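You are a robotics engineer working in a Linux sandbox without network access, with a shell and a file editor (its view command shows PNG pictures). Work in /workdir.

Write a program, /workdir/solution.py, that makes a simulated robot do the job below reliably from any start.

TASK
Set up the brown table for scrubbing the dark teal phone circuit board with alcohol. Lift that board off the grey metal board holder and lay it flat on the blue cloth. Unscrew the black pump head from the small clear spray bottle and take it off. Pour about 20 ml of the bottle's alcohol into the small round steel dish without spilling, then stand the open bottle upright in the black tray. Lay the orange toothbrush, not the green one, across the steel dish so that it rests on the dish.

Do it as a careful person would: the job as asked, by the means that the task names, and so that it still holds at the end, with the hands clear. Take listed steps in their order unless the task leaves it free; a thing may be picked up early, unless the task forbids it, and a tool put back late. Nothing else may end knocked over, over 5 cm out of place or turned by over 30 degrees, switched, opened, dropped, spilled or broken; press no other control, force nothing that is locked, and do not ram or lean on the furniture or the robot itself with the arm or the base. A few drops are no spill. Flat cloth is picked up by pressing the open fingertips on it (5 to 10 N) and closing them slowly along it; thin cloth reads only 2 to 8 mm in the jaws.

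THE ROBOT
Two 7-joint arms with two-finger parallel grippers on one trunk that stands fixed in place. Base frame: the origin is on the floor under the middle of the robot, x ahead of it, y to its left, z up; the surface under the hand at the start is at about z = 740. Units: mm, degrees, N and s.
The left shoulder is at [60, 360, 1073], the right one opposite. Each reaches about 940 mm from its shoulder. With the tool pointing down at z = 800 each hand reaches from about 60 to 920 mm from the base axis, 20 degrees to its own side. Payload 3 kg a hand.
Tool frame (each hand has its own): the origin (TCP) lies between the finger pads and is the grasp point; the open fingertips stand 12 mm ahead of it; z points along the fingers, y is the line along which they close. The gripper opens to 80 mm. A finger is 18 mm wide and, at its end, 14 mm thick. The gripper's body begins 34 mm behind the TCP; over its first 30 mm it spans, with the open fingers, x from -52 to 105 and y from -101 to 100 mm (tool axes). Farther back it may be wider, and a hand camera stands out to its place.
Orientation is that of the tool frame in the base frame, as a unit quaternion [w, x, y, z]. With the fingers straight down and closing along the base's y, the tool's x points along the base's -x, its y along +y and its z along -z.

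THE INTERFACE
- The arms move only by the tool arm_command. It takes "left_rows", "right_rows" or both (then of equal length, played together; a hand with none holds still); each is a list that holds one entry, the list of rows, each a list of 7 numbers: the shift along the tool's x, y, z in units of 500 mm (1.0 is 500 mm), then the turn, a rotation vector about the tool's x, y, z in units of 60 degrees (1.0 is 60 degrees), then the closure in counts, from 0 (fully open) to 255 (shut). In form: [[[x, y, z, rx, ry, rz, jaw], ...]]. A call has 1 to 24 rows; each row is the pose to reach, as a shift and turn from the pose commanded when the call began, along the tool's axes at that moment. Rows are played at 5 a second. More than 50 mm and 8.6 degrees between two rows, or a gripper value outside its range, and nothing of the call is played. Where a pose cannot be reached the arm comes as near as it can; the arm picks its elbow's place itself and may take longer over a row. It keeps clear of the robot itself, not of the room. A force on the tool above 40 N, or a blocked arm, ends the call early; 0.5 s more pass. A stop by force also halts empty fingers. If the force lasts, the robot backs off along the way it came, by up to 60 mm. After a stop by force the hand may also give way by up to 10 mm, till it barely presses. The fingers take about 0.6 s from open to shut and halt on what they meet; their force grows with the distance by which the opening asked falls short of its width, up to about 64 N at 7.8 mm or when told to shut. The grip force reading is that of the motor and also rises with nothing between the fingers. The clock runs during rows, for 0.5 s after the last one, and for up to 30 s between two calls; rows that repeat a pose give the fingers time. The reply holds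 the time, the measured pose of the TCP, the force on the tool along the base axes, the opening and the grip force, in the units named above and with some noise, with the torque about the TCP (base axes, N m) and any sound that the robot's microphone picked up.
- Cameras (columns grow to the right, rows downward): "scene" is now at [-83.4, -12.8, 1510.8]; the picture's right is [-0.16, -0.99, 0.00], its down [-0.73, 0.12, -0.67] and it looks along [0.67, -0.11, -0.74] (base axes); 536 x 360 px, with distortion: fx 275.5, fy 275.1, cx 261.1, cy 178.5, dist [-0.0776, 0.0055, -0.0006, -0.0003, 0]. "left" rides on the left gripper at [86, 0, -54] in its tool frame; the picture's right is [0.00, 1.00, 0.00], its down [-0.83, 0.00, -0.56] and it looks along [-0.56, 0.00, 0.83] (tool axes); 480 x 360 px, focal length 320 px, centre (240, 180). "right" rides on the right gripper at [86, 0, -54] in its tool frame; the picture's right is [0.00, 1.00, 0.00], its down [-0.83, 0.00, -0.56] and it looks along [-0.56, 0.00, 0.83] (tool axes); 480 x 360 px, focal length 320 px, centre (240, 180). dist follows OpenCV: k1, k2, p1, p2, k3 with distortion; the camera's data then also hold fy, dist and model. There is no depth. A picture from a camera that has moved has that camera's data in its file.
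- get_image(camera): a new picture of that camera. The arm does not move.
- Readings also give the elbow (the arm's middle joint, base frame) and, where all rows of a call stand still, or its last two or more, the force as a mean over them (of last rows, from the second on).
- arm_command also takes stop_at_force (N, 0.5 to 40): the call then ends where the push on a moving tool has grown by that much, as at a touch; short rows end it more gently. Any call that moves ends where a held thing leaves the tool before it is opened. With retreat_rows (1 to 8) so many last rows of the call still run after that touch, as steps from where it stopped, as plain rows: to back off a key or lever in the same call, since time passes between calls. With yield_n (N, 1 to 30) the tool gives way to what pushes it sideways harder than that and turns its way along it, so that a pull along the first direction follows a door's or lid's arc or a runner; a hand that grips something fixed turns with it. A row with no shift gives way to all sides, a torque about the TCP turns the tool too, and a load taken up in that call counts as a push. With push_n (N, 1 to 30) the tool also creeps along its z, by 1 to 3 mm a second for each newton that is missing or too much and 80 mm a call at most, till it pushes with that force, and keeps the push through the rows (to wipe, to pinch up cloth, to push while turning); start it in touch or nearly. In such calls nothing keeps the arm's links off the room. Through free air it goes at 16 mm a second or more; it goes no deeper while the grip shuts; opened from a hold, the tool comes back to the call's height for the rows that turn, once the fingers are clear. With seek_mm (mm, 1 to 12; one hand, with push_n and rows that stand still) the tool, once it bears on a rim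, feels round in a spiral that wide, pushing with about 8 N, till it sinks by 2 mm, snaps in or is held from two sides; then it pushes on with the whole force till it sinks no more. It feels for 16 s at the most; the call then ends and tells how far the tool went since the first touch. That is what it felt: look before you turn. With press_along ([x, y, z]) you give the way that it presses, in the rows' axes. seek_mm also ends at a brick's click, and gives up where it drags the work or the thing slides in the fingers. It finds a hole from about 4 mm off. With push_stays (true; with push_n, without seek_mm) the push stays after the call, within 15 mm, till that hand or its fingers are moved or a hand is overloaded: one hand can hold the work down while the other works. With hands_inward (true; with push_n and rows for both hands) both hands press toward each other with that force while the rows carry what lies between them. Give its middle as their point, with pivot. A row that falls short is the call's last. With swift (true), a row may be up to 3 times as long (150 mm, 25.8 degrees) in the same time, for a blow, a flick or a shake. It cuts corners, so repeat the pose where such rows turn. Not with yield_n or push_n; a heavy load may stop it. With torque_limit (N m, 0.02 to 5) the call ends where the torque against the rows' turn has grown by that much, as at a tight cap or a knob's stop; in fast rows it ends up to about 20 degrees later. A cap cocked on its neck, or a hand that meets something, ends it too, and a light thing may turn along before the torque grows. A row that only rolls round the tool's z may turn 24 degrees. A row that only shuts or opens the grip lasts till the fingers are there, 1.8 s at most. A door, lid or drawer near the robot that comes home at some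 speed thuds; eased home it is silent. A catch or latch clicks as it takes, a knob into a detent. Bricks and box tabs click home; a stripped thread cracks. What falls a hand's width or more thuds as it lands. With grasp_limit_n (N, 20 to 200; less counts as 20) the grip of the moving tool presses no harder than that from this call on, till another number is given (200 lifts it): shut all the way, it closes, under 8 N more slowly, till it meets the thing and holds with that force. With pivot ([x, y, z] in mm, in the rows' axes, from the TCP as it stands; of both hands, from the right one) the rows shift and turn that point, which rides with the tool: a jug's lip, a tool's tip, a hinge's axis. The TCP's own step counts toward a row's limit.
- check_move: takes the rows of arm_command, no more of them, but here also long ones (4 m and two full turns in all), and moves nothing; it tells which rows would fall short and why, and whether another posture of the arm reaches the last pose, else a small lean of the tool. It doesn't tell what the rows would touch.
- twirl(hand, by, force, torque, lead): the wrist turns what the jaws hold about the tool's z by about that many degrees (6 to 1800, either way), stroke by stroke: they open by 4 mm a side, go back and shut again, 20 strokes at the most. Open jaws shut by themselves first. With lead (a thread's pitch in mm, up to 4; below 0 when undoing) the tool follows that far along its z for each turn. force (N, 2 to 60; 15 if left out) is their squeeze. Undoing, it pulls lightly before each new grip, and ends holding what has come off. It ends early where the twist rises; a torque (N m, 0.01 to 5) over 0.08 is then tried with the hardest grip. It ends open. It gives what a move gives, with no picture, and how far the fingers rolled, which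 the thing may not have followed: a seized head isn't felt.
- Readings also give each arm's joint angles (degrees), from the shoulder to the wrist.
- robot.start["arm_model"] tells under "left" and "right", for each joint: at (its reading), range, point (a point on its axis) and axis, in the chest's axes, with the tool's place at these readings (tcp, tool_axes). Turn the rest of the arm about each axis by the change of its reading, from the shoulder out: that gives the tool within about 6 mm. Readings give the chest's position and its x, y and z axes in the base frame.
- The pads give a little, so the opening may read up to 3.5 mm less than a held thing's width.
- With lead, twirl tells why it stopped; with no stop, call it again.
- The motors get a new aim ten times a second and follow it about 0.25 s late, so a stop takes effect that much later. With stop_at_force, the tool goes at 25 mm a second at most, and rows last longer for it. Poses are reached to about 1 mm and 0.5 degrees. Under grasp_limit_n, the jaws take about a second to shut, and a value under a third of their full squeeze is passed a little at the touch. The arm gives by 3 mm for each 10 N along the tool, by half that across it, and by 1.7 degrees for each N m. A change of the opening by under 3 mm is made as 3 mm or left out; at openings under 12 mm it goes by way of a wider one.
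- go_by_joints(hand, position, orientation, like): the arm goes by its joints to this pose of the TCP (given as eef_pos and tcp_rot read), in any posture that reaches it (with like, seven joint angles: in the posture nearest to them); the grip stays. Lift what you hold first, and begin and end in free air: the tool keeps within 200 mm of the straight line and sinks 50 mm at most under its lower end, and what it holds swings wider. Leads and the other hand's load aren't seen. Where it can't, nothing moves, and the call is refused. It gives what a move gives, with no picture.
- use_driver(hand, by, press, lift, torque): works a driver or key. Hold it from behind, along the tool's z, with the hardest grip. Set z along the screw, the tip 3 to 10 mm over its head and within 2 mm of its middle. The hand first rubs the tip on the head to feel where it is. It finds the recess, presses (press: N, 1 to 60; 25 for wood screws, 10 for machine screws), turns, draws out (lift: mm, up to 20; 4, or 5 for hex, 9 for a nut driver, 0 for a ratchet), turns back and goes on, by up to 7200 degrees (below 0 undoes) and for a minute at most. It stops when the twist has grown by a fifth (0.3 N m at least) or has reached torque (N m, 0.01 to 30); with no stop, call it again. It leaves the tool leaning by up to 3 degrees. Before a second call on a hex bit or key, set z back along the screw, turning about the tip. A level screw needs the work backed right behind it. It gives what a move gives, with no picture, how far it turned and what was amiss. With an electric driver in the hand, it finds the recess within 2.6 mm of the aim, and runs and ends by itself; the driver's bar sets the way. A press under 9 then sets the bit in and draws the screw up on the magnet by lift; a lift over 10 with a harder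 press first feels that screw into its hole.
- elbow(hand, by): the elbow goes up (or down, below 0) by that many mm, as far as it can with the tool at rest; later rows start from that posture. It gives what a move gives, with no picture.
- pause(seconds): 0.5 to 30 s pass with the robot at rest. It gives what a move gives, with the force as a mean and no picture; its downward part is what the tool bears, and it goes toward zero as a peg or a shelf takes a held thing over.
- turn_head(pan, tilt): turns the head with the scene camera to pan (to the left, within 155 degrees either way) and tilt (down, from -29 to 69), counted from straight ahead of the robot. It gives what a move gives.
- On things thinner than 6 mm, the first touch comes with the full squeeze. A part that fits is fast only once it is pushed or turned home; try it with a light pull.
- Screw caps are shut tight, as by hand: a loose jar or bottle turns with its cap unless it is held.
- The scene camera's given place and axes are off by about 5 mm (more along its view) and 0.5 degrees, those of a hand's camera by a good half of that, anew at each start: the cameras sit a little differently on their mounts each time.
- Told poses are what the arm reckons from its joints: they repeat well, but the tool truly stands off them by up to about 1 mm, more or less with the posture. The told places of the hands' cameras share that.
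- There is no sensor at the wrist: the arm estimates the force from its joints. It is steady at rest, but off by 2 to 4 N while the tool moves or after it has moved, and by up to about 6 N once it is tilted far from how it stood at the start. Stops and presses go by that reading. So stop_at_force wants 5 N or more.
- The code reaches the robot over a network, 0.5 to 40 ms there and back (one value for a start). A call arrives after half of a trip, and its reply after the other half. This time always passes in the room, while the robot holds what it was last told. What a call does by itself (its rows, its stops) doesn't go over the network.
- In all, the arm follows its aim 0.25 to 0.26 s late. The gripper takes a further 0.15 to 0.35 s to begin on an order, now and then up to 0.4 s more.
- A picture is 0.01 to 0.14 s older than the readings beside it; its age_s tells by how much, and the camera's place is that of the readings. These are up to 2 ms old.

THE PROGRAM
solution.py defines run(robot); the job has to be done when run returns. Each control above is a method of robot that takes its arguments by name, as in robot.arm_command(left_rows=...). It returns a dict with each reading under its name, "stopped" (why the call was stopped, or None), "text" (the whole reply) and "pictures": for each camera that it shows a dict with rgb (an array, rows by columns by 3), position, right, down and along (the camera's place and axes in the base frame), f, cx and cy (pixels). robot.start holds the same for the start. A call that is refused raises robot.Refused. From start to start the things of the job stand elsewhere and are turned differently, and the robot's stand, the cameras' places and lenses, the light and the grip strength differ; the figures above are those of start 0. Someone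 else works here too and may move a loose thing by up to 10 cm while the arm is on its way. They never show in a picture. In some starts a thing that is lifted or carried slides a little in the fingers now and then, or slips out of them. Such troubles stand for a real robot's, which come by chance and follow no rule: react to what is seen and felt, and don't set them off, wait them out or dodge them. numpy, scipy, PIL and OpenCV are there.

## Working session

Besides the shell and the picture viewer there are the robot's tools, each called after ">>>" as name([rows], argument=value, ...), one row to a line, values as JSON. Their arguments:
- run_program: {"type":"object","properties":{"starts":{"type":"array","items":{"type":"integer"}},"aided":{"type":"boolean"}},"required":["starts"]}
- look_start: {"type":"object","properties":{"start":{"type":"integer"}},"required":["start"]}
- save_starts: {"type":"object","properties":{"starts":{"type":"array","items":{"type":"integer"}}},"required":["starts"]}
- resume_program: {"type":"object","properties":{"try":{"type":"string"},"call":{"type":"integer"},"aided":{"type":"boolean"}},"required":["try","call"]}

Start 0 reads:
t: 0.0
left_eef_pos: [616.4, 200.2, 1008.1]
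left_tcp_rot: [0.0, 0.0, 1.0, 0.0]
left_force: [0.0, 0.0, 0.0]
left_ft_torque: [0.0, 0.0, 0.0]
left_finger_gap: 80.0
left_gripper_force: 0.1
left_joint angles: [11.1, 9.0, 5.1, 116.7, -1.0, 54.3, 16.7]
left_elbow: [187.0, 327.9, 1371.9]
right_eef_pos: [503.4, -214.9, 1047.0]
right_tcp_rot: [0.0, 0.0, 1.0, 0.0]
right_force: [0.0, 0.0, 0.0]
right_ft_torque: [0.0, 0.0, 0.0]
right_finger_gap: 80.0
right_gripper_force: 0.0
right_joint angles: [10.9, -12.3, 7.0, 136.0, 1.8, 56.3, 16.8]
right_elbow: [70.0, -348.0, 1399.0]
chest position: [0.0, -0.0, 1073.0]
chest axes: [[1.0, -0.0002, 0.0], [0.0002, 1.0, 0.0], [0.0, 0.0, 1.0]]
head pan, tilt: [-9.1, 47.6]
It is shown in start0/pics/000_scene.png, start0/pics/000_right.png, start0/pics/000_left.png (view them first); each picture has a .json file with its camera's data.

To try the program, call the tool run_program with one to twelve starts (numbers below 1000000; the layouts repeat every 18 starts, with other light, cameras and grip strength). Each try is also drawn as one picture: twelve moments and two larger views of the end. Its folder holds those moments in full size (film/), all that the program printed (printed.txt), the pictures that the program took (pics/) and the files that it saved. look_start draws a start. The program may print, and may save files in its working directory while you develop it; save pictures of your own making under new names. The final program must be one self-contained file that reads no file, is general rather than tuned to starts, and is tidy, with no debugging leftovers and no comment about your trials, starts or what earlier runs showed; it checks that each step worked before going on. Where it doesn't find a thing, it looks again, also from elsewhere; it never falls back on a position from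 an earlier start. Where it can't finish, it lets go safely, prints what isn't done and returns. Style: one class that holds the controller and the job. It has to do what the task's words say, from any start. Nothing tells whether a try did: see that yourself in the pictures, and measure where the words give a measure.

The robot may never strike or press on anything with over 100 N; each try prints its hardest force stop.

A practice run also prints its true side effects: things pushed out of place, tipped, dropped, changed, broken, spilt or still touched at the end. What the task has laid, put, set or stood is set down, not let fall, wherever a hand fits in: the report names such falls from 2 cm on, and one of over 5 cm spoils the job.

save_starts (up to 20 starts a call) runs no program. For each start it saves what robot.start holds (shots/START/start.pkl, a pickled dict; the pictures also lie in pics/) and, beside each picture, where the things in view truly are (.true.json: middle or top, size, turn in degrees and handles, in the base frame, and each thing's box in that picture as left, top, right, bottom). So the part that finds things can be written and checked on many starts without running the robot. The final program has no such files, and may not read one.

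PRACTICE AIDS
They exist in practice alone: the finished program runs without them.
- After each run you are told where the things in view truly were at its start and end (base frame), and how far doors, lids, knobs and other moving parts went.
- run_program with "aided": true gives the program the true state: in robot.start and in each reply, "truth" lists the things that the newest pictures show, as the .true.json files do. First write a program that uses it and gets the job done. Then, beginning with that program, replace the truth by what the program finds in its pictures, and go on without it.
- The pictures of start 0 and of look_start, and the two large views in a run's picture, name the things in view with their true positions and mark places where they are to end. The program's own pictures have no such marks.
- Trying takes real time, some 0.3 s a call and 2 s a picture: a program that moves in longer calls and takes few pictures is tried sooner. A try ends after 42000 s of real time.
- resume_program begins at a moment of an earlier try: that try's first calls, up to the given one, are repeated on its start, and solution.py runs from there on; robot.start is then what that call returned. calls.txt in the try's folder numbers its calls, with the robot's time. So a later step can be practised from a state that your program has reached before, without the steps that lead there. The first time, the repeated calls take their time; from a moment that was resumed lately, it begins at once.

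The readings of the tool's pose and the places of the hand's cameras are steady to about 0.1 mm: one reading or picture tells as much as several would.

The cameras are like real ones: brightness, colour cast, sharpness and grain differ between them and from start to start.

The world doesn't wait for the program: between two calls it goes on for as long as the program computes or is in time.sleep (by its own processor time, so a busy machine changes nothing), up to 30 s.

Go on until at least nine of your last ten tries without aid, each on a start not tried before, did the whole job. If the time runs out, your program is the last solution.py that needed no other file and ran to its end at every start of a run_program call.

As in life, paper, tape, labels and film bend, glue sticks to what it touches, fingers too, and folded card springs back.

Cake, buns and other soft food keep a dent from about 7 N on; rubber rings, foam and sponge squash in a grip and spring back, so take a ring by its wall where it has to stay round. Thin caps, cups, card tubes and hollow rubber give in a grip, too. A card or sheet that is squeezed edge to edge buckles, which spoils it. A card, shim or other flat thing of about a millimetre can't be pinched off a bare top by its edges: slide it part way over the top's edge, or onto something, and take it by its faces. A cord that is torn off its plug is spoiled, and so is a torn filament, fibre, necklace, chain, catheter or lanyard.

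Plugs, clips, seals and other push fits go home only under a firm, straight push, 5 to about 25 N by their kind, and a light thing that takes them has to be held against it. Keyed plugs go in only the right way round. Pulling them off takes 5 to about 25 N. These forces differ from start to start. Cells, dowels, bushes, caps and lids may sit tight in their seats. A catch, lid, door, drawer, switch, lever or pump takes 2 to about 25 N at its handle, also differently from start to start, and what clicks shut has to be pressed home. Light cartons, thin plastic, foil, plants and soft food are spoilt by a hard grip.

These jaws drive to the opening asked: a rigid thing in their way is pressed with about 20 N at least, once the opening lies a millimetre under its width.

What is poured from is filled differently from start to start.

```bash
cd /workdir; ls -laR . | head -50; cat start0/pics/*.json; nproc; free -g; python3 -V
```

```text
.:
total 16
drwxr-xr-x  4 agent agent 4096 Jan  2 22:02 .
drwxr-xr-x 22 root  root  4096 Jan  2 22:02 ..
drwxr-xr-x  2 agent agent 4096 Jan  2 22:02 pics
drwxr-xr-x  3 agent agent 4096 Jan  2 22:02 start0

./pics:
total 8
drwxr-xr-x 2 agent agent 4096 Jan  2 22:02 .
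drwxr-xr-x 4 agent agent 4096 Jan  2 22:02 ..

./start0:
total 12
drwxr-xr-x 3 agent agent 4096 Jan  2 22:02 .
drwxr-xr-x 4 agent agent 4096 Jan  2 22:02 ..
drwxr-xr-x 2 agent agent 4096 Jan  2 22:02 pics

./start0/pics:
total 748
drwxr-xr-x 2 agent agent   4096 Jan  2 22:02 .
drwxr-xr-x 3 agent agent   4096 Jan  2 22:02 ..
-rw-r--r-- 1 agent agent    193 Jan  1  1970 000_left.json
-rw-r--r-- 1 agent agent 208183 Jan  1  1970 000_left.png
-rw-r--r-- 1 agent agent    194 Jan  1  1970 000_right.json
-rw-r--r-- 1 agent agent 232671 Jan  1  1970 000_right.png
-rw-r--r-- 1 agent agent    276 Jan  1  1970 000_scene.json
-rw-r--r-- 1 agent agent 301698 Jan  1  1970 000_scene.png
{"position": [531.0, 199.9, 1062.6], "right": [-0.0006, 1.0, 0.0007], "down": [0.8256, 0.0001, 0.5642], "along": [0.5642, 0.0009, -0.8256], "f": 320.5, "cx": 240.0, "cy": 180.0, "age_s": 0.074}{"position": [417.1, -214.0, 1101.5], "right": [-0.0005, 1.0, 0.0002], "down": [0.8263, 0.0003, 0.5633], "along": [0.5633, 0.0004, -0.8263], "f": 320.5, "cx": 240.0, "cy": 180.0, "age_s": 0.071}{"position": [-83.4, -12.8, 1510.8], "right": [-0.1577, -0.9875, 0.0], "down": [-0.729, 0.1164, -0.6745], "along": [0.6661, -0.1064, -0.7383], "f": 275.5, "cx": 261.1, "cy": 178.5, "fy": 275.1, "dist": [-0.0776, 0.0055, -0.0006, -0.0003, 0], "model": "radial", "age_s": 0.086}2
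               total        used        free      shared  buff/cache   available
Mem:               3           0           3           0           0           3
Swap:              0           0           0
Python 3.13.15
```

View /workdir/start0/pics/000_scene.png

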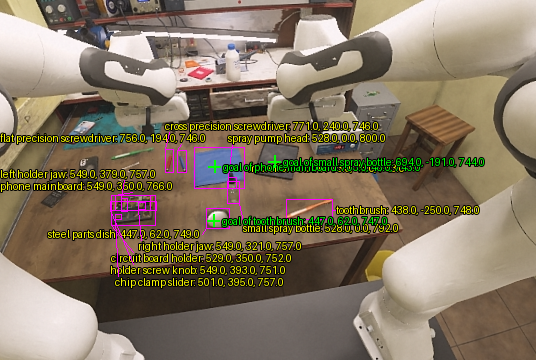

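View /workdir/start0/pics/000_right.png

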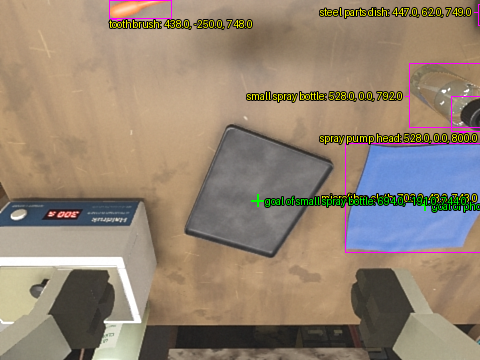

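View /workdir/start0/pics/000_left.png

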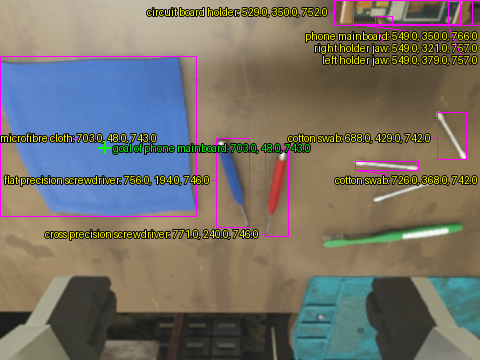

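>>> save_starts(starts=[0,1,2,3,4,5,6,7,8,9,10,11,12,13,14,15,16,17])

```text
shots/0: start.pkl, pics/000_scene.true.json, pics/000_right.true.json, pics/000_left.true.json
shots/1: start.pkl, pics/000_scene.true.json, pics/000_right.true.json, pics/000_left.true.json
shots/2: start.pkl, pics/000_scene.true.json, pics/000_right.true.json, pics/000_left.true.json
shots/3: start.pkl, pics/000_scene.true.json, pics/000_right.true.json, pics/000_left.true.json
shots/4: start.pkl, pics/000_scene.true.json, pics/000_right.true.json, pics/000_left.true.json
shots/5: start.pkl, pics/000_scene.true.json, pics/000_right.true.json, pics/000_left.true.json
shots/6: start.pkl, pics/000_scene.true.json, pics/000_right.true.json, pics/000_left.true.json
shots/7: start.pkl, pics/000_scene.true.json, pics/000_right.true.json, pics/000_left.true.json
shots/8: start.pkl, pics/000_scene.true.json, pics/000_right.true.json, pics/000_left.true.json
shots/9: start.pkl, pics/000_scene.true.json, pics/000_right.true.json, pics/000_left.true.json
shots/10: start.pkl, pics/000_scene.true.json, pics/000_right.true.json, pics/000_left.true.json
shots/11: start.pkl, pics/000_scene.true.json, pics/000_right.true.json, pics/000_left.true.json
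shots/12: start.pkl, pics/000_scene.true.json, pics/000_right.true.json, pics/000_left.true.json
shots/13: start.pkl, pics/000_scene.true.json, pics/000_right.true.json, pics/000_left.true.json
shots/14: start.pkl, pics/000_scene.true.json, pics/000_right.true.json, pics/000_left.true.json
shots/15: start.pkl, pics/000_scene.true.json, pics/000_right.true.json, pics/000_left.true.json
shots/16: start.pkl, pics/000_scene.true.json, pics/000_right.true.json, pics/000_left.true.json
shots/17: start.pkl, pics/000_scene.true.json, pics/000_right.true.json, pics/000_left.true.json
```

```bash
cd /workdir; ls shots/0 shots/0/pics; python3 -c "
import pickle,json
s=pickle.load(open('shots/0/start.pkl','rb'))
for k,v in s.items():
    if k=='pictures':
        for c,p in v.items(): print(c,{a:(b if a!='rgb' else b.shape) for a,b in p.items()})
    else: print(k,v)
"; cat shots/0/pics/000_scene.true.json; pip list 2>/dev/null
```

```text
shots/0:
pics
start.pkl

shots/0/pics:
000_left.json
000_left.png
000_left.true.json
000_right.json
000_right.png
000_right.true.json
000_scene.json
000_scene.png
000_scene.true.json
stopped None
text t: 0.0
left_eef_pos: [616.4, 200.2, 1008.1]
left_tcp_rot: [0.0, 0.0, 1.0, 0.0]
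left_force: [0.0, 0.0, 0.0]
left_ft_torque: [0.0, 0.0, 0.0]
left_finger_gap: 80.0
left_gripper_force: 0.1
left_joint angles: [11.1, 9.0, 5.1, 116.7, -1.0, 54.3, 16.7]
left_elbow: [187.0, 327.9, 1371.9]
right_eef_pos: [503.4, -214.9, 1047.0]
right_tcp_rot: [0.0, 0.0, 1.0, 0.0]
right_force: [0.0, 0.0, 0.0]
right_ft_torque: [0.0, 0.0, 0.0]
right_finger_gap: 80.0
right_gripper_force: 0.0
right_joint angles: [10.9, -12.3, 7.0, 136.0, 1.8, 56.3, 16.8]
right_elbow: [70.0, -348.0, 1399.0]
chest position: [0.0, -0.0, 1073.0]
chest axes: [[1.0, -0.0002, 0.0], [0.0002, 1.0, 0.0], [0.0, 0.0, 1.0]]
head pan, tilt: [-9.1, 47.6]
t 0.0
left_eef_pos [616.4, 200.2, 1008.1]
left_tcp_rot [0.0, 0.0, 1.0, 0.0]
left_force [0.0, 0.0, 0.0]
left_ft_torque [0.0, 0.0, 0.0]
left_finger_gap 80.0
left_gripper_force 0.1
left_joint angles [11.1, 9.0, 5.1, 116.7, -1.0, 54.3, 16.7]
left_elbow [187.0, 327.9, 1371.9]
right_eef_pos [503.4, -214.9, 1047.0]
right_tcp_rot [0.0, 0.0, 1.0, 0.0]
right_force [0.0, 0.0, 0.0]
right_ft_torque [0.0, 0.0, 0.0]
right_finger_gap 80.0
right_gripper_force 0.0
right_joint angles [10.9, -12.3, 7.0, 136.0, 1.8, 56.3, 16.8]
right_elbow [70.0, -348.0, 1399.0]
chest position [0.0, -0.0, 1073.0]
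chest axes [[1.0, -0.0002, 0.0], [0.0002, 1.0, 0.0], [0.0, 0.0, 1.0]]
head pan, tilt [-9.1, 47.6]
scene {'position': array([ -83.4,  -12.8, 1510.8]), 'right': array([-0.1577, -0.9875,  0.    ]), 'down': array([-0.729 ,  0.1164, -0.6745]), 'along': array([ 0.6661, -0.1064, -0.7383]), 'f': 275.5, 'cx': 261.1, 'cy': 178.5, 'fy': 275.1, 'dist': array([-0.0776,  0.0055, -0.0006, -0.0003,  0.    ]), 'model': 'radial', 'age_s': 0.086, 'rgb': (360, 536, 3)}
right {'position': array([ 417.1, -214. , 1101.5]), 'right': array([-5.e-04,  1.e+00,  2.e-04]), 'down': array([8.263e-01, 3.000e-04, 5.633e-01]), 'along': array([ 5.633e-01,  4.000e-04, -8.263e-01]), 'f': 320.5, 'cx': 240.0, 'cy': 180.0, 'age_s': 0.071, 'rgb': (360, 480, 3)}
left {'position': array([ 531. ,  199.9, 1062.6]), 'right': array([-6.e-04,  1.e+00,  7.e-04]), 'down': array([8.256e-01, 1.000e-04, 5.642e-01]), 'along': array([ 0.5642,  0.0009, -0.8256]), 'f': 320.5, 'cx': 240.0, 'cy': 180.0, 'age_s': 0.074, 'rgb': (360, 480, 3)}
arm_model {'left': {'at': [11.09, 9.01, 5.09, 116.74, -1.0, 54.25, 16.68], 'range': [[-164.0, 164.0], [-99.0, 99.0], [-164.0, 164.0], [6.0, 174.0], [-164.0, 164.0], [-33.0, 179.0], [-209.0, 119.0]], 'point': [[60.0, 360.0, 0.0], [60.0, 360.0, 0.0], [108.6, 350.5, 312.1], [186.8, 327.7, 299.2], [532.0, 225.7, 142.0], [532.0, 225.7, 142.0], [616.3, 200.4, 35.1]], 'axis': [[0.0, 0.0, -1.0], [0.1924, 0.9813, 0.0], [-0.1537, 0.0301, -0.9877], [0.2775, 0.9606, -0.0139], [-0.7777, 0.2331, 0.5838], [0.2873, 0.9578, 0.0003], [-0.0006, -0.0001, 1.0]], 'slides': [False, False, False, False, False, False, False], 'tcp': [616.4, 200.4, -64.9], 'tool_axes': [[-1.0, 0.0003, -0.0006], [0.0003, 1.0, 0.0001], [0.0006, 0.0001, -1.0]]}, 'right': {'at': [10.94, -12.3, 6.98, 136.01, 1.77, 56.26, 16.77], 'range': [[-164.0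, 164.0], [-99.0, 99.0], [-164.0, 164.0], [6.0, 174.0], [-164.0, 164.0], [-33.0, 179.0], [-209.0, 119.0]], 'point': [[60.0, -360.0, 0.0], [60.0, -360.0, 0.0], [-6.1, -372.8, 308.7], [70.5, -347.8, 326.2], [419.3, -240.0, 181.2], [419.3, -240.0, 181.2], [503.5, -214.6, 74.1]], 'axis': [[0.0, 0.0, 1.0], [-0.1898, 0.9818, 0.0], [-0.2092, -0.0404, 0.977], [-0.3049, 0.952, -0.0259], [0.7958, 0.2398, -0.5561], [-0.2886, 0.9575, -0.0002], [-0.0008, -0.0004, -1.0]], 'slides': [False, False, False, False, False, False, False], 'tcp': [503.4, -214.7, -25.9], 'tool_axes': [[-1.0, -0.0001, 0.0008], [-0.0001, 1.0, -0.0004], [-0.0008, -0.0004, -1.0]]}}
{"time_s": 0.0, "things": [{"name": "phone mainboard", "centre": [549.0, 350.0, 766.0], "size": [118.0, 50.0, 3.0], "yaw": -90.0, "tilt": 1, "foot_top_z": [763.0, 769.0], "box": [115, 195, 150, 210]}, {"name": "microfibre cloth", "centre": [703.0, 48.0, 743.0], "corners": [[795.0, -42.0, 743.0], [791.0, 143.0, 743.0], [605.0, 141.0, 743.0], [609.0, -45.0, 743.0]], "top_z": 745.0, "own_corners": [[605.0, 141.0, 743.0], [609.0, -45.0, 743.0], [795.0, -42.0, 743.0], [791.0, 143.0, 743.0]], "lies_open": 1.0, "box": [194, 147, 244, 188]}, {"name": "small spray bottle", "centre": [528.0, 0.0, 792.0], "size": [38.0, 38.0, 104.0], "yaw": -90.0, "tilt": 0, "foot_top_z": [740.0, 844.0], "box": [227, 181, 239, 203]}, {"name": "steel parts dish", "centre": [447.0, 62.0, 749.0], "size": [80.0, 80.0, 19.0], "yaw": -167.0, "tilt": 0, "foot_top_z": [740.0, 759.0], "box": [206, 208, 229, 228]}, {"name": "black board tray", "top": [694.0, -191.0, 744.0], "size": [136.0, 176.0], "yaw": -112.0}, {"name": "toothbrush", "centre": [438.0, -250.0, 748.0], "size": [179.0, 15.0, 16.0], "yaw": -76.0, "tilt": 0, "foot_top_z": [740.0, 756.0], "box": [286, 199, 332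, 219]}, {"name": "spray pump head", "centre": [528.0, 0.0, 800.0], "size": [25.0, 25.0, 106.0], "yaw": -90.0, "tilt": 0, "foot_top_z": [747.0, 853.0], "box": [228, 177, 236, 188]}, {"name": "right holder jaw", "centre": [549.0, 321.0, 757.0], "moves": "slides", "axis": [0.0, -1.0, 0.0], "now": 0.0, "shut_open": [-4.0, 16.0], "box": [138, 202, 145, 209]}, {"name": "flat precision screwdriver", "centre": [756.0, 194.0, 746.0], "size": [131.0, 14.0, 12.0], "yaw": 14.0, "tilt": 0, "foot_top_z": [740.0, 752.0], "box": [177, 150, 186, 172]}, {"name": "cross precision screwdriver", "centre": [771.0, 240.0, 746.0], "size": [131.0, 14.0, 12.0], "yaw": -6.0, "tilt": 0, "foot_top_z": [740.0, 752.0], "box": [165, 149, 173, 172]}, {"name": "circuit board holder", "centre": [529.0, 350.0, 752.0], "size": [136.0, 93.0, 24.0], "yaw": -90.0, "tilt": 0, "foot_top_z": [740.0, 763.0], "box": [111, 195, 155, 225]}, {"name": "left holder jaw", "centre": [549.0, 379.0, 757.0], "moves": "slides", "axis": [0.0, 1.0, 0.0], "now": 0.0, "shut_open": [-4.0, 16.0], "box": [121, 198, 127, 211]}, {"name": "holder screw knob", "centre": [549.0, 393.0, 751.0], "handles": [[549.0, 430.0, 751.0]], "moves": "turns", "axis": [0.0, 1.0, 0.0], "pivot": [549.0, 430.0, 751.0], "now": 0.0, "shut_open": [-480.0, 1920.0], "box": [110, 201, 156, 210]}, {"name": "cotton swab", "centre": [726.0, 368.0, 742.0], "size": [74.0, 4.0, 4.0], "yaw": -96.0, "tilt": 15, "foot_top_z": [739.0, 745.0]}, {"name": "chip clamp slider", "centre": [501.0, 395.0, 757.0], "handles": [[501.0, 395.0, 758.0]], "moves": "slides", "axis": [0.0, -1.0, 0.0], "now": 0.0, "shut_open": [0.0, 20.0], "box": [115, 214, 121, 219]}, {"name": "cotton swab", "centre": [688.0, 429.0, 742.0], "size": [74.0, 4.0, 4.0], "yaw": -138.0, "tilt": 15, "foot_top_z":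 [739.0, 745.0]}]}
```

```bash
cd /workdir; python3 -c "
import pickle,json
import numpy as np
names=['phone mainboard','circuit board holder','microfibre cloth','small spray bottle','spray pump head','steel parts dish','black board tray','toothbrush']
alln=set()
for i in range(18):
    T={}
    for c in ['scene','left','right']:
        for t in json.load(open(f'shots/{i}/pics/000_{c}.true.json'))['things']:
            T.setdefault(t['name'],t); alln.add(t['name'])
    s=pickle.load(open(f'shots/{i}/start.pkl','rb'))
    print(i,s['left_eef_pos'],s['right_eef_pos'],s['head pan, tilt'],s['pictures']['scene']['position'],s['chest position'])
    for n in names:
        t=T.get(n)
        if t: print('   ',n,t.get('centre',t.get('top')),t.get('size'),t.get('yaw'),t.get('foot_top_z'),t.get('corners',''))
        else: print('   ',n,'MISSING')
print(alln)
"
python3 -c "
from PIL import Image
for k in range(3):
    W=Image.new('RGB',(536*3,360*2))
    for j in range(6):
        W.paste(Image.open(f'shots/{k*6+j}/pics/000_scene.png'),((j%3)*536,(j//3)*360))
    W.save(f'pics/m{k}.png')
"; python3 -c "import cv2,scipy,numpy;print(cv2.__version__,scipy.__version__,numpy.__version__)"
```

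```text
0 [616.4, 200.2, 1008.1] [503.4, -214.9, 1047.0] [-9.1, 47.6] [ -83.4  -12.8 1510.8] [0.0, -0.0, 1073.0]
    phone mainboard [549.0, 350.0, 766.0] [118.0, 50.0, 3.0] -90.0 [763.0, 769.0] 
    circuit board holder [529.0, 350.0, 752.0] [136.0, 93.0, 24.0] -90.0 [740.0, 763.0] 
    microfibre cloth [703.0, 48.0, 743.0] None None None [[795.0, -42.0, 743.0], [791.0, 143.0, 743.0], [605.0, 141.0, 743.0], [609.0, -45.0, 743.0]]
    small spray bottle [528.0, 0.0, 792.0] [38.0, 38.0, 104.0] -90.0 [740.0, 844.0] 
    spray pump head [528.0, 0.0, 800.0] [25.0, 25.0, 106.0] -90.0 [747.0, 853.0] 
    steel parts dish [447.0, 62.0, 749.0] [80.0, 80.0, 19.0] -167.0 [740.0, 759.0] 
    black board tray [694.0, -191.0, 744.0] [136.0, 176.0] -112.0 None 
    toothbrush [438.0, -250.0, 748.0] [179.0, 15.0, 16.0] -76.0 [740.0, 756.0] 
1 [628.3, 192.9, 1038.2] [570.3, -294.1, 1041.5] [-0.1, 49.5] [-8.420e+01 -1.000e-01  1.508e+03] [-0.1, 0.2, 1073.1]
    phone mainboard [621.0, 221.0, 766.0] [118.0, 50.0, 3.0] -90.0 [763.0, 769.0] 
    circuit board holder [601.0, 221.0, 752.0] [136.0, 93.0, 24.0] -90.0 [740.0, 763.0] 
    microfibre cloth [803.0, -52.0, 743.0] None None None [[895.0, -142.0, 743.0], [891.0, 43.0, 743.0], [705.0, 41.0, 743.0], [709.0, -145.0, 743.0]]
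    small spray bottle [600.0, -129.0, 792.0] [38.0, 38.0, 104.0] -90.0 [740.0, 844.0] 
    spray pump head [600.0, -129.0, 800.0] [25.0, 25.0, 106.0] -90.0 [747.0, 853.0] 
    steel parts dish [620.0, 79.0, 749.0] [80.0, 80.0, 19.0] 16.0 [740.0, 759.0] 
    black board tray [651.0, -495.0, 744.0] [136.0, 176.0] 29.0 None 
    toothbrush [702.0, -288.0, 748.0] [179.0, 15.0, 16.0] 52.0 [740.0, 756.0] 
2 [529.2, 139.4, 1052.2] [464.1, -277.4, 1062.9] [12.9, 51.8] [ -88.5   17.3 1504.9] [0.1, -0.1, 1072.9]
    phone mainboard [605.0, 250.0, 766.0] [118.0, 50.0, 3.0] -90.0 [763.0, 769.0] 
    circuit board holder [585.0, 250.0, 752.0] [136.0, 93.0, 24.0] -90.0 [740.0, 763.0] 
    microfibre cloth [753.0, -52.0, 743.0] None None None [[845.0, -142.0, 743.0], [841.0, 43.0, 743.0], [655.0, 41.0, 743.0], [659.0, -145.0, 743.0]]
    small spray bottle [584.0, -100.0, 792.0] [38.0, 38.0, 104.0] -90.0 [740.0, 844.0] 
    spray pump head [584.0, -100.0, 800.0] [25.0, 25.0, 106.0] -90.0 [747.0, 853.0] 
    steel parts dish [420.0, 161.0, 749.0] [80.0, 80.0, 19.0] -44.0 [740.0, 759.0] 
    black board tray [896.0, -299.0, 744.0] [136.0, 176.0] -174.0 None 
    toothbrush [429.0, -263.0, 748.0] [179.0, 15.0, 16.0] -160.0 [740.0, 756.0] 
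3 [527.6, 175.0, 1053.4] [537.7, -182.9, 1035.6] [-12.7, 41.6] [ -79.5  -19.1 1519.6] [-0.0, 0.1, 1073.0]
    phone mainboard [602.0, 300.0, 766.0] [118.0, 50.0, 3.0] -90.0 [763.0, 769.0] 
    circuit board holder [582.0, 300.0, 752.0] [136.0, 93.0, 24.0] -90.0 [740.0, 763.0] 
    microfibre cloth [753.0, -2.0, 743.0] None None None [[845.0, -92.0, 743.0], [841.0, 93.0, 743.0], [655.0, 91.0, 743.0], [659.0, -95.0, 743.0]]
    small spray bottle [581.0, -50.0, 792.0] [38.0, 38.0, 104.0] -90.0 [740.0, 844.0] 
    spray pump head [581.0, -50.0, 800.0] [25.0, 25.0, 106.0] -90.0 [747.0, 853.0] 
    steel parts dish [489.0, 145.0, 749.0] [80.0, 80.0, 19.0] 89.0 [740.0, 759.0] 
    black board tray [949.0, -224.0, 744.0] [136.0, 176.0] 64.0 None 
    toothbrush [471.0, -257.0, 748.0] [179.0, 15.0, 16.0] -110.0 [740.0, 756.0] 
4 [675.7, 149.5, 1032.6] [585.0, -327.3, 1074.1] [-17.1, 50.2] [ -88.4  -23.2 1507.1] [-0.0, -0.1, 1073.0]
    phone mainboard [636.0, 250.0, 766.0] [118.0, 50.0, 3.0] -90.0 [763.0, 769.0] 
    circuit board holder [616.0, 250.0, 752.0] [136.0, 93.0, 24.0] -90.0 [740.0, 763.0] 
    microfibre cloth [803.0, -52.0, 743.0] None None None [[895.0, -142.0, 743.0], [891.0, 43.0, 743.0], [705.0, 41.0, 743.0], [709.0, -145.0, 743.0]]
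    small spray bottle [615.0, -100.0, 792.0] [38.0, 38.0, 104.0] -90.0 [740.0, 844.0] 
    spray pump head [615.0, -100.0, 800.0] [25.0, 25.0, 106.0] -90.0 [747.0, 853.0] 
    steel parts dish [486.0, -112.0, 749.0] [80.0, 80.0, 19.0] 62.0 [740.0, 759.0] 
    black board tray [892.0, -281.0, 744.0] [136.0, 176.0] 29.0 None 
    toothbrush [607.0, -413.0, 748.0] [179.0, 15.0, 16.0] -156.0 [740.0, 756.0] 
5 [610.9, 265.8, 998.8] [579.2, -298.6, 1014.1] [11.8, 45.5] [ -82.4   17.1 1513.8] [-0.1, 0.0, 1073.1]
    phone mainboard [571.0, 289.0, 766.0] [118.0, 50.0, 3.0] -90.0 [763.0, 769.0] 
    circuit board holder [551.0, 289.0, 752.0] [136.0, 93.0, 24.0] -90.0 [740.0, 763.0] 
    microfibre cloth [753.0, 48.0, 743.0] None None None [[845.0, -42.0, 743.0], [841.0, 143.0, 743.0], [655.0, 141.0, 743.0], [659.0, -45.0, 743.0]]
    small spray bottle [550.0, -61.0, 792.0] [38.0, 38.0, 104.0] -90.0 [740.0, 844.0] 
    spray pump head [550.0, -61.0, 800.0] [25.0, 25.0, 106.0] -90.0 [747.0, 853.0] 
    steel parts dish [400.0, 93.0, 749.0] [80.0, 80.0, 19.0] 84.0 [740.0, 759.0] 
    black board tray [933.0, -184.0, 744.0] [136.0, 176.0] -157.0 None 
    toothbrush [504.0, -201.0, 748.0] [179.0, 15.0, 16.0] -167.0 [740.0, 756.0] 
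6 [528.1, 205.7, 1056.2] [611.6, -214.4, 1020.3] [-7.8, 34.5] [ -73.7  -12.3 1530.6] [-0.1, 0.0, 1073.0]
    phone mainboard [525.0, 300.0, 766.0] [118.0, 50.0, 3.0] -90.0 [763.0, 769.0] 
    circuit board holder [505.0, 300.0, 752.0] [136.0, 93.0, 24.0] -90.0 [740.0, 763.0] 
    microfibre cloth [753.0, -2.0, 743.0] None None None [[845.0, -92.0, 743.0], [841.0, 93.0, 743.0], [655.0, 91.0, 743.0], [659.0, -95.0, 743.0]]
    small spray bottle [504.0, -50.0, 792.0] [38.0, 38.0, 104.0] -90.0 [740.0, 844.0] 
    spray pump head [504.0, -50.0, 800.0] [25.0, 25.0, 106.0] -90.0 [747.0, 853.0] 
    steel parts dish [516.0, 164.0, 749.0] [80.0, 80.0, 19.0] 123.0 [740.0, 759.0] 
    black board tray [842.0, -221.0, 744.0] [136.0, 176.0] 80.0 None 
    toothbrush [517.0, -180.0, 748.0] [179.0, 15.0, 16.0] 102.0 [740.0, 756.0] 
7 [616.6, 298.8, 1045.2] [541.4, -129.8, 1084.1] [-5.2, 36.7] [ -74.5   -8.2 1527.1] [-0.0, -0.1, 1072.9]
    phone mainboard [525.0, 300.0, 766.0] [118.0, 50.0, 3.0] -90.0 [763.0, 769.0] 
    circuit board holder [505.0, 300.0, 752.0] [136.0, 93.0, 24.0] -90.0 [740.0, 763.0] 
    microfibre cloth [753.0, -2.0, 743.0] None None None [[845.0, -92.0, 743.0], [841.0, 93.0, 743.0], [655.0, 91.0, 743.0], [659.0, -95.0, 743.0]]
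    small spray bottle [504.0, -50.0, 792.0] [38.0, 38.0, 104.0] -90.0 [740.0, 844.0] 
    spray pump head [504.0, -50.0, 800.0] [25.0, 25.0, 106.0] -90.0 [747.0, 853.0] 
    steel parts dish [640.0, 247.0, 749.0] [80.0, 80.0, 19.0] 52.0 [740.0, 759.0] 
    black board tray [757.0, -193.0, 744.0] [136.0, 176.0] -90.0 None 
    toothbrush [595.0, -5.0, 748.0] [179.0, 15.0, 16.0] 70.0 [740.0, 756.0] 
8 [511.7, 232.8, 1084.8] [488.5, -187.3, 1078.0] [-5.4, 53.5] [ -88.6   -7.1 1502.7] [-0.0, 0.1, 1073.0]
    phone mainboard [532.0, 300.0, 766.0] [118.0, 50.0, 3.0] -90.0 [763.0, 769.0] 
    circuit board holder [512.0, 300.0, 752.0] [136.0, 93.0, 24.0] -90.0 [740.0, 763.0] 
    microfibre cloth [753.0, -2.0, 743.0] None None None [[845.0, -92.0, 743.0], [841.0, 93.0, 743.0], [655.0, 91.0, 743.0], [659.0, -95.0, 743.0]]
    small spray bottle [511.0, -50.0, 792.0] [38.0, 38.0, 104.0] -90.0 [740.0, 844.0] 
    spray pump head [511.0, -50.0, 800.0] [25.0, 25.0, 106.0] -90.0 [747.0, 853.0] 
    steel parts dish [523.0, 73.0, 749.0] [80.0, 80.0, 19.0] -29.0 [740.0, 759.0] 
    black board tray [556.0, -290.0, 744.0] [136.0, 176.0] -108.0 None 
    toothbrush [621.0, -28.0, 748.0] [179.0, 15.0, 16.0] -100.0 [740.0, 756.0] 
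9 [480.9, 61.7, 1030.8] [591.4, -349.5, 1068.0] [-20.5, 48.4] [ -88.3  -28.2 1509.6] [-0.1, -0.1, 1073.1]
    phone mainboard [521.0, 246.0, 766.0] [118.0, 50.0, 3.0] -90.0 [763.0, 769.0] 
    circuit board holder [501.0, 246.0, 752.0] [136.0, 93.0, 24.0] -90.0 [740.0, 763.0] 
    microfibre cloth [703.0, -2.0, 743.0] None None None [[795.0, -92.0, 743.0], [791.0, 93.0, 743.0], [605.0, 91.0, 743.0], [609.0, -95.0, 743.0]]
    small spray bottle [500.0, -104.0, 792.0] [38.0, 38.0, 104.0] -90.0 [740.0, 844.0] 
    spray pump head [500.0, -104.0, 800.0] [25.0, 25.0, 106.0] -90.0 [747.0, 853.0] 
    steel parts dish [427.0, 0.0, 749.0] [80.0, 80.0, 19.0] -36.0 [740.0, 759.0] 
    black board tray [511.0, -405.0, 744.0] [136.0, 176.0] 35.0 None 
    toothbrush [333.0, -344.0, 748.0] [179.0, 15.0, 16.0] 75.0 [740.0, 756.0] 
10 [575.4, 173.2, 1023.4] [460.5, -305.3, 1038.8] [-12.7, 54.3] [ -90.9  -16.4 1501.6] [0.1, -0.1, 1073.0]
    phone mainboard [536.0, 300.0, 766.0] [118.0, 50.0, 3.0] -90.0 [763.0, 769.0] 
    circuit board holder [516.0, 300.0, 752.0] [136.0, 93.0, 24.0] -90.0 [740.0, 763.0] 
    microfibre cloth [753.0, -2.0, 743.0] None None None [[845.0, -92.0, 743.0], [841.0, 93.0, 743.0], [655.0, 91.0, 743.0], [659.0, -95.0, 743.0]]
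    small spray bottle [515.0, -50.0, 792.0] [38.0, 38.0, 104.0] -90.0 [740.0, 844.0] 
    spray pump head [515.0, -50.0, 800.0] [25.0, 25.0, 106.0] -90.0 [747.0, 853.0] 
    steel parts dish [394.0, -83.0, 749.0] [80.0, 80.0, 19.0] -3.0 [740.0, 759.0] 
    black board tray [568.0, -417.0, 744.0] [136.0, 176.0] -77.0 None 
    toothbrush [560.0, -202.0, 748.0] [179.0, 15.0, 16.0] -41.0 [740.0, 756.0] 
11 [513.2, 166.9, 1005.4] [439.0, -302.6, 998.4] [-13.2, 54.4] [ -91.2  -17.2 1501.5] [-0.2, -0.1, 1072.9]
    phone mainboard [571.0, 236.0, 766.0] [118.0, 50.0, 3.0] -90.0 [763.0, 769.0] 
    circuit board holder [551.0, 236.0, 752.0] [136.0, 93.0, 24.0] -90.0 [740.0, 763.0] 
    microfibre cloth [753.0, -2.0, 743.0] None None None [[845.0, -92.0, 743.0], [841.0, 93.0, 743.0], [655.0, 91.0, 743.0], [659.0, -95.0, 743.0]]
    small spray bottle [550.0, -114.0, 792.0] [38.0, 38.0, 104.0] -90.0 [740.0, 844.0] 
    spray pump head [550.0, -114.0, 800.0] [25.0, 25.0, 106.0] -90.0 [747.0, 853.0] 
    steel parts dish [414.0, 19.0, 749.0] [80.0, 80.0, 19.0] -23.0 [740.0, 759.0] 
    black board tray [828.0, -214.0, 744.0] [136.0, 176.0] 169.0 None 
    toothbrush [520.0, -358.0, 748.0] [179.0, 15.0, 16.0] -74.0 [740.0, 756.0] 
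12 [525.0, 233.7, 992.3] [547.6, -273.7, 1049.1] [13.1, 55.7] [ -92.5   16.7 1499.8] [-0.2, 0.0, 1073.0]
    phone mainboard [621.0, 295.0, 766.0] [118.0, 50.0, 3.0] -90.0 [763.0, 769.0] 
    circuit board holder [601.0, 295.0, 752.0] [136.0, 93.0, 24.0] -90.0 [740.0, 763.0] 
    microfibre cloth [803.0, 48.0, 743.0] None None None [[895.0, -42.0, 743.0], [891.0, 143.0, 743.0], [705.0, 141.0, 743.0], [709.0, -45.0, 743.0]]
    small spray bottle [600.0, -55.0, 792.0] [38.0, 38.0, 104.0] -90.0 [740.0, 844.0] 
    spray pump head [600.0, -55.0, 800.0] [25.0, 25.0, 106.0] -90.0 [747.0, 853.0] 
    steel parts dish [457.0, -22.0, 749.0] [80.0, 80.0, 19.0] 136.0 [740.0, 759.0] 
    black board tray [907.0, -223.0, 744.0] [136.0, 176.0] -82.0 None 
    toothbrush [661.0, -187.0, 748.0] [179.0, 15.0, 16.0] -21.0 [740.0, 756.0] 
13 [634.6, 242.0, 1064.8] [600.3, -193.3, 1038.5] [-7.9, 45.3] [ -81.2  -11.6 1514.1] [-0.4, 0.1, 1073.0]
    phone mainboard [571.0, 306.0, 766.0] [118.0, 50.0, 3.0] -90.0 [763.0, 769.0] 
    circuit board holder [551.0, 306.0, 752.0] [136.0, 93.0, 24.0] -90.0 [740.0, 763.0] 
    microfibre cloth [753.0, 48.0, 743.0] None None None [[845.0, -42.0, 743.0], [841.0, 143.0, 743.0], [655.0, 141.0, 743.0], [659.0, -45.0, 743.0]]
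    small spray bottle [550.0, -44.0, 792.0] [38.0, 38.0, 104.0] -90.0 [740.0, 844.0] 
    spray pump head [550.0, -44.0, 800.0] [25.0, 25.0, 106.0] -90.0 [747.0, 853.0] 
    steel parts dish [401.0, 56.0, 749.0] [80.0, 80.0, 19.0] 45.0 [740.0, 759.0] 
    black board tray [807.0, -162.0, 744.0] [136.0, 176.0] -169.0 None 
    toothbrush [503.0, -182.0, 748.0] [179.0, 15.0, 16.0] 39.0 [740.0, 756.0] 
14 [608.4, 257.0, 1087.8] [592.5, -199.0, 1023.4] [1.0, 48.1] [-8.2900e+01  1.4000e+00  1.5101e+03] [0.1, 0.0, 1073.0]
    phone mainboard [571.0, 300.0, 766.0] [118.0, 50.0, 3.0] -90.0 [763.0, 769.0] 
    circuit board holder [551.0, 300.0, 752.0] [136.0, 93.0, 24.0] -90.0 [740.0, 763.0] 
    microfibre cloth [753.0, 48.0, 743.0] None None None [[845.0, -42.0, 743.0], [841.0, 144.0, 743.0], [655.0, 141.0, 743.0], [659.0, -45.0, 743.0]]
    small spray bottle [550.0, -50.0, 792.0] [38.0, 38.0, 104.0] -90.0 [740.0, 844.0] 
    spray pump head [550.0, -50.0, 800.0] [25.0, 25.0, 106.0] -90.0 [747.0, 853.0] 
    steel parts dish [401.0, 268.0, 749.0] [80.0, 80.0, 19.0] -106.0 [740.0, 759.0] 
    black board tray [858.0, -182.0, 744.0] [136.0, 176.0] 22.0 None 
    toothbrush [661.0, -272.0, 748.0] [179.0, 15.0, 16.0] -106.0 [740.0, 756.0] 
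15 [567.8, 182.5, 1044.4] [529.1, -376.4, 1085.7] [-12.7, 46.0] [ -83.1  -18.2 1513.1] [0.0, 0.0, 1073.1]
    phone mainboard [571.0, 266.0, 766.0] [118.0, 50.0, 3.0] -90.0 [763.0, 769.0] 
    circuit board holder [551.0, 266.0, 752.0] [136.0, 93.0, 24.0] -90.0 [740.0, 763.0] 
    microfibre cloth [753.0, -2.0, 743.0] None None None [[845.0, -92.0, 743.0], [841.0, 94.0, 743.0], [655.0, 91.0, 743.0], [659.0, -95.0, 743.0]]
    small spray bottle [550.0, -84.0, 792.0] [38.0, 38.0, 104.0] -90.0 [740.0, 844.0] 
    spray pump head [550.0, -84.0, 800.0] [25.0, 25.0, 106.0] -90.0 [747.0, 853.0] 
    steel parts dish [597.0, 16.0, 749.0] [80.0, 80.0, 19.0] -3.0 [740.0, 759.0] 
    black board tray [572.0, -404.0, 744.0] [136.0, 176.0] 72.0 None 
    toothbrush [415.0, -344.0, 748.0] [179.0, 15.0, 16.0] 103.0 [740.0, 756.0] 
16 [538.5, 111.6, 1036.2] [446.2, -300.9, 1079.8] [-8.6, 40.8] [ -77.8  -13.  1520.8] [0.0, -0.0, 1073.1]
    phone mainboard [583.0, 250.0, 766.0] [118.0, 50.0, 3.0] -90.0 [763.0, 769.0] 
    circuit board holder [563.0, 250.0, 752.0] [136.0, 93.0, 24.0] -90.0 [740.0, 763.0] 
    microfibre cloth [803.0, -52.0, 743.0] None None None [[895.0, -142.0, 743.0], [891.0, 43.0, 743.0], [705.0, 41.0, 743.0], [709.0, -145.0, 743.0]]
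    small spray bottle [562.0, -100.0, 792.0] [38.0, 38.0, 104.0] -90.0 [740.0, 844.0] 
    spray pump head [562.0, -100.0, 800.0] [25.0, 25.0, 106.0] -90.0 [747.0, 853.0] 
    steel parts dish [543.0, 105.0, 749.0] [80.0, 80.0, 19.0] 89.0 [740.0, 759.0] 
    black board tray [790.0, -279.0, 744.0] [136.0, 176.0] 29.0 None 
    toothbrush [541.0, -410.0, 748.0] [179.0, 15.0, 16.0] 70.0 [740.0, 756.0] 
17 [555.6, 213.4, 1096.3] [509.9, -300.6, 1059.9] [1.7, 40.4] [ -76.6    2.7 1521.4] [-0.0, 0.0, 1073.1]
    phone mainboard [621.0, 253.0, 766.0] [118.0, 50.0, 3.0] -90.0 [763.0, 769.0] 
    circuit board holder [601.0, 253.0, 752.0] [136.0, 93.0, 24.0] -90.0 [740.0, 763.0] 
    microfibre cloth [803.0, -2.0, 743.0] None None None [[895.0, -92.0, 743.0], [891.0, 93.0, 743.0], [705.0, 91.0, 743.0], [709.0, -95.0, 743.0]]
    small spray bottle [600.0, -97.0, 792.0] [38.0, 38.0, 104.0] -90.0 [740.0, 844.0] 
    spray pump head [600.0, -97.0, 800.0] [25.0, 25.0, 106.0] -90.0 [747.0, 853.0] 
    steel parts dish [616.0, -1.0, 749.0] [80.0, 80.0, 19.0] -60.0 [740.0, 759.0] 
    black board tray [640.0, -360.0, 744.0] [136.0, 176.0] -150.0 None 
    toothbrush [528.0, -170.0, 748.0] [179.0, 15.0, 16.0] 177.0 [740.0, 756.0] 
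{'right holder jaw', 'spray button', 'cotton swab', 'black board tray', 'small spray bottle', 'chip clamp lever', 'ultrasonic cleaner', 'chip clamp slider', 'left holder jaw', 'microfibre cloth', 'flat precision screwdriver', 'steel parts dish', 'spray pump head', 'board tray', 'phone mainboard', 'holder screw knob', 'circuit board holder', 'cross precision screwdriver', 'cleaner lid', 'toothbrush'}
4.12.0 1.16.1 2.3.5
```

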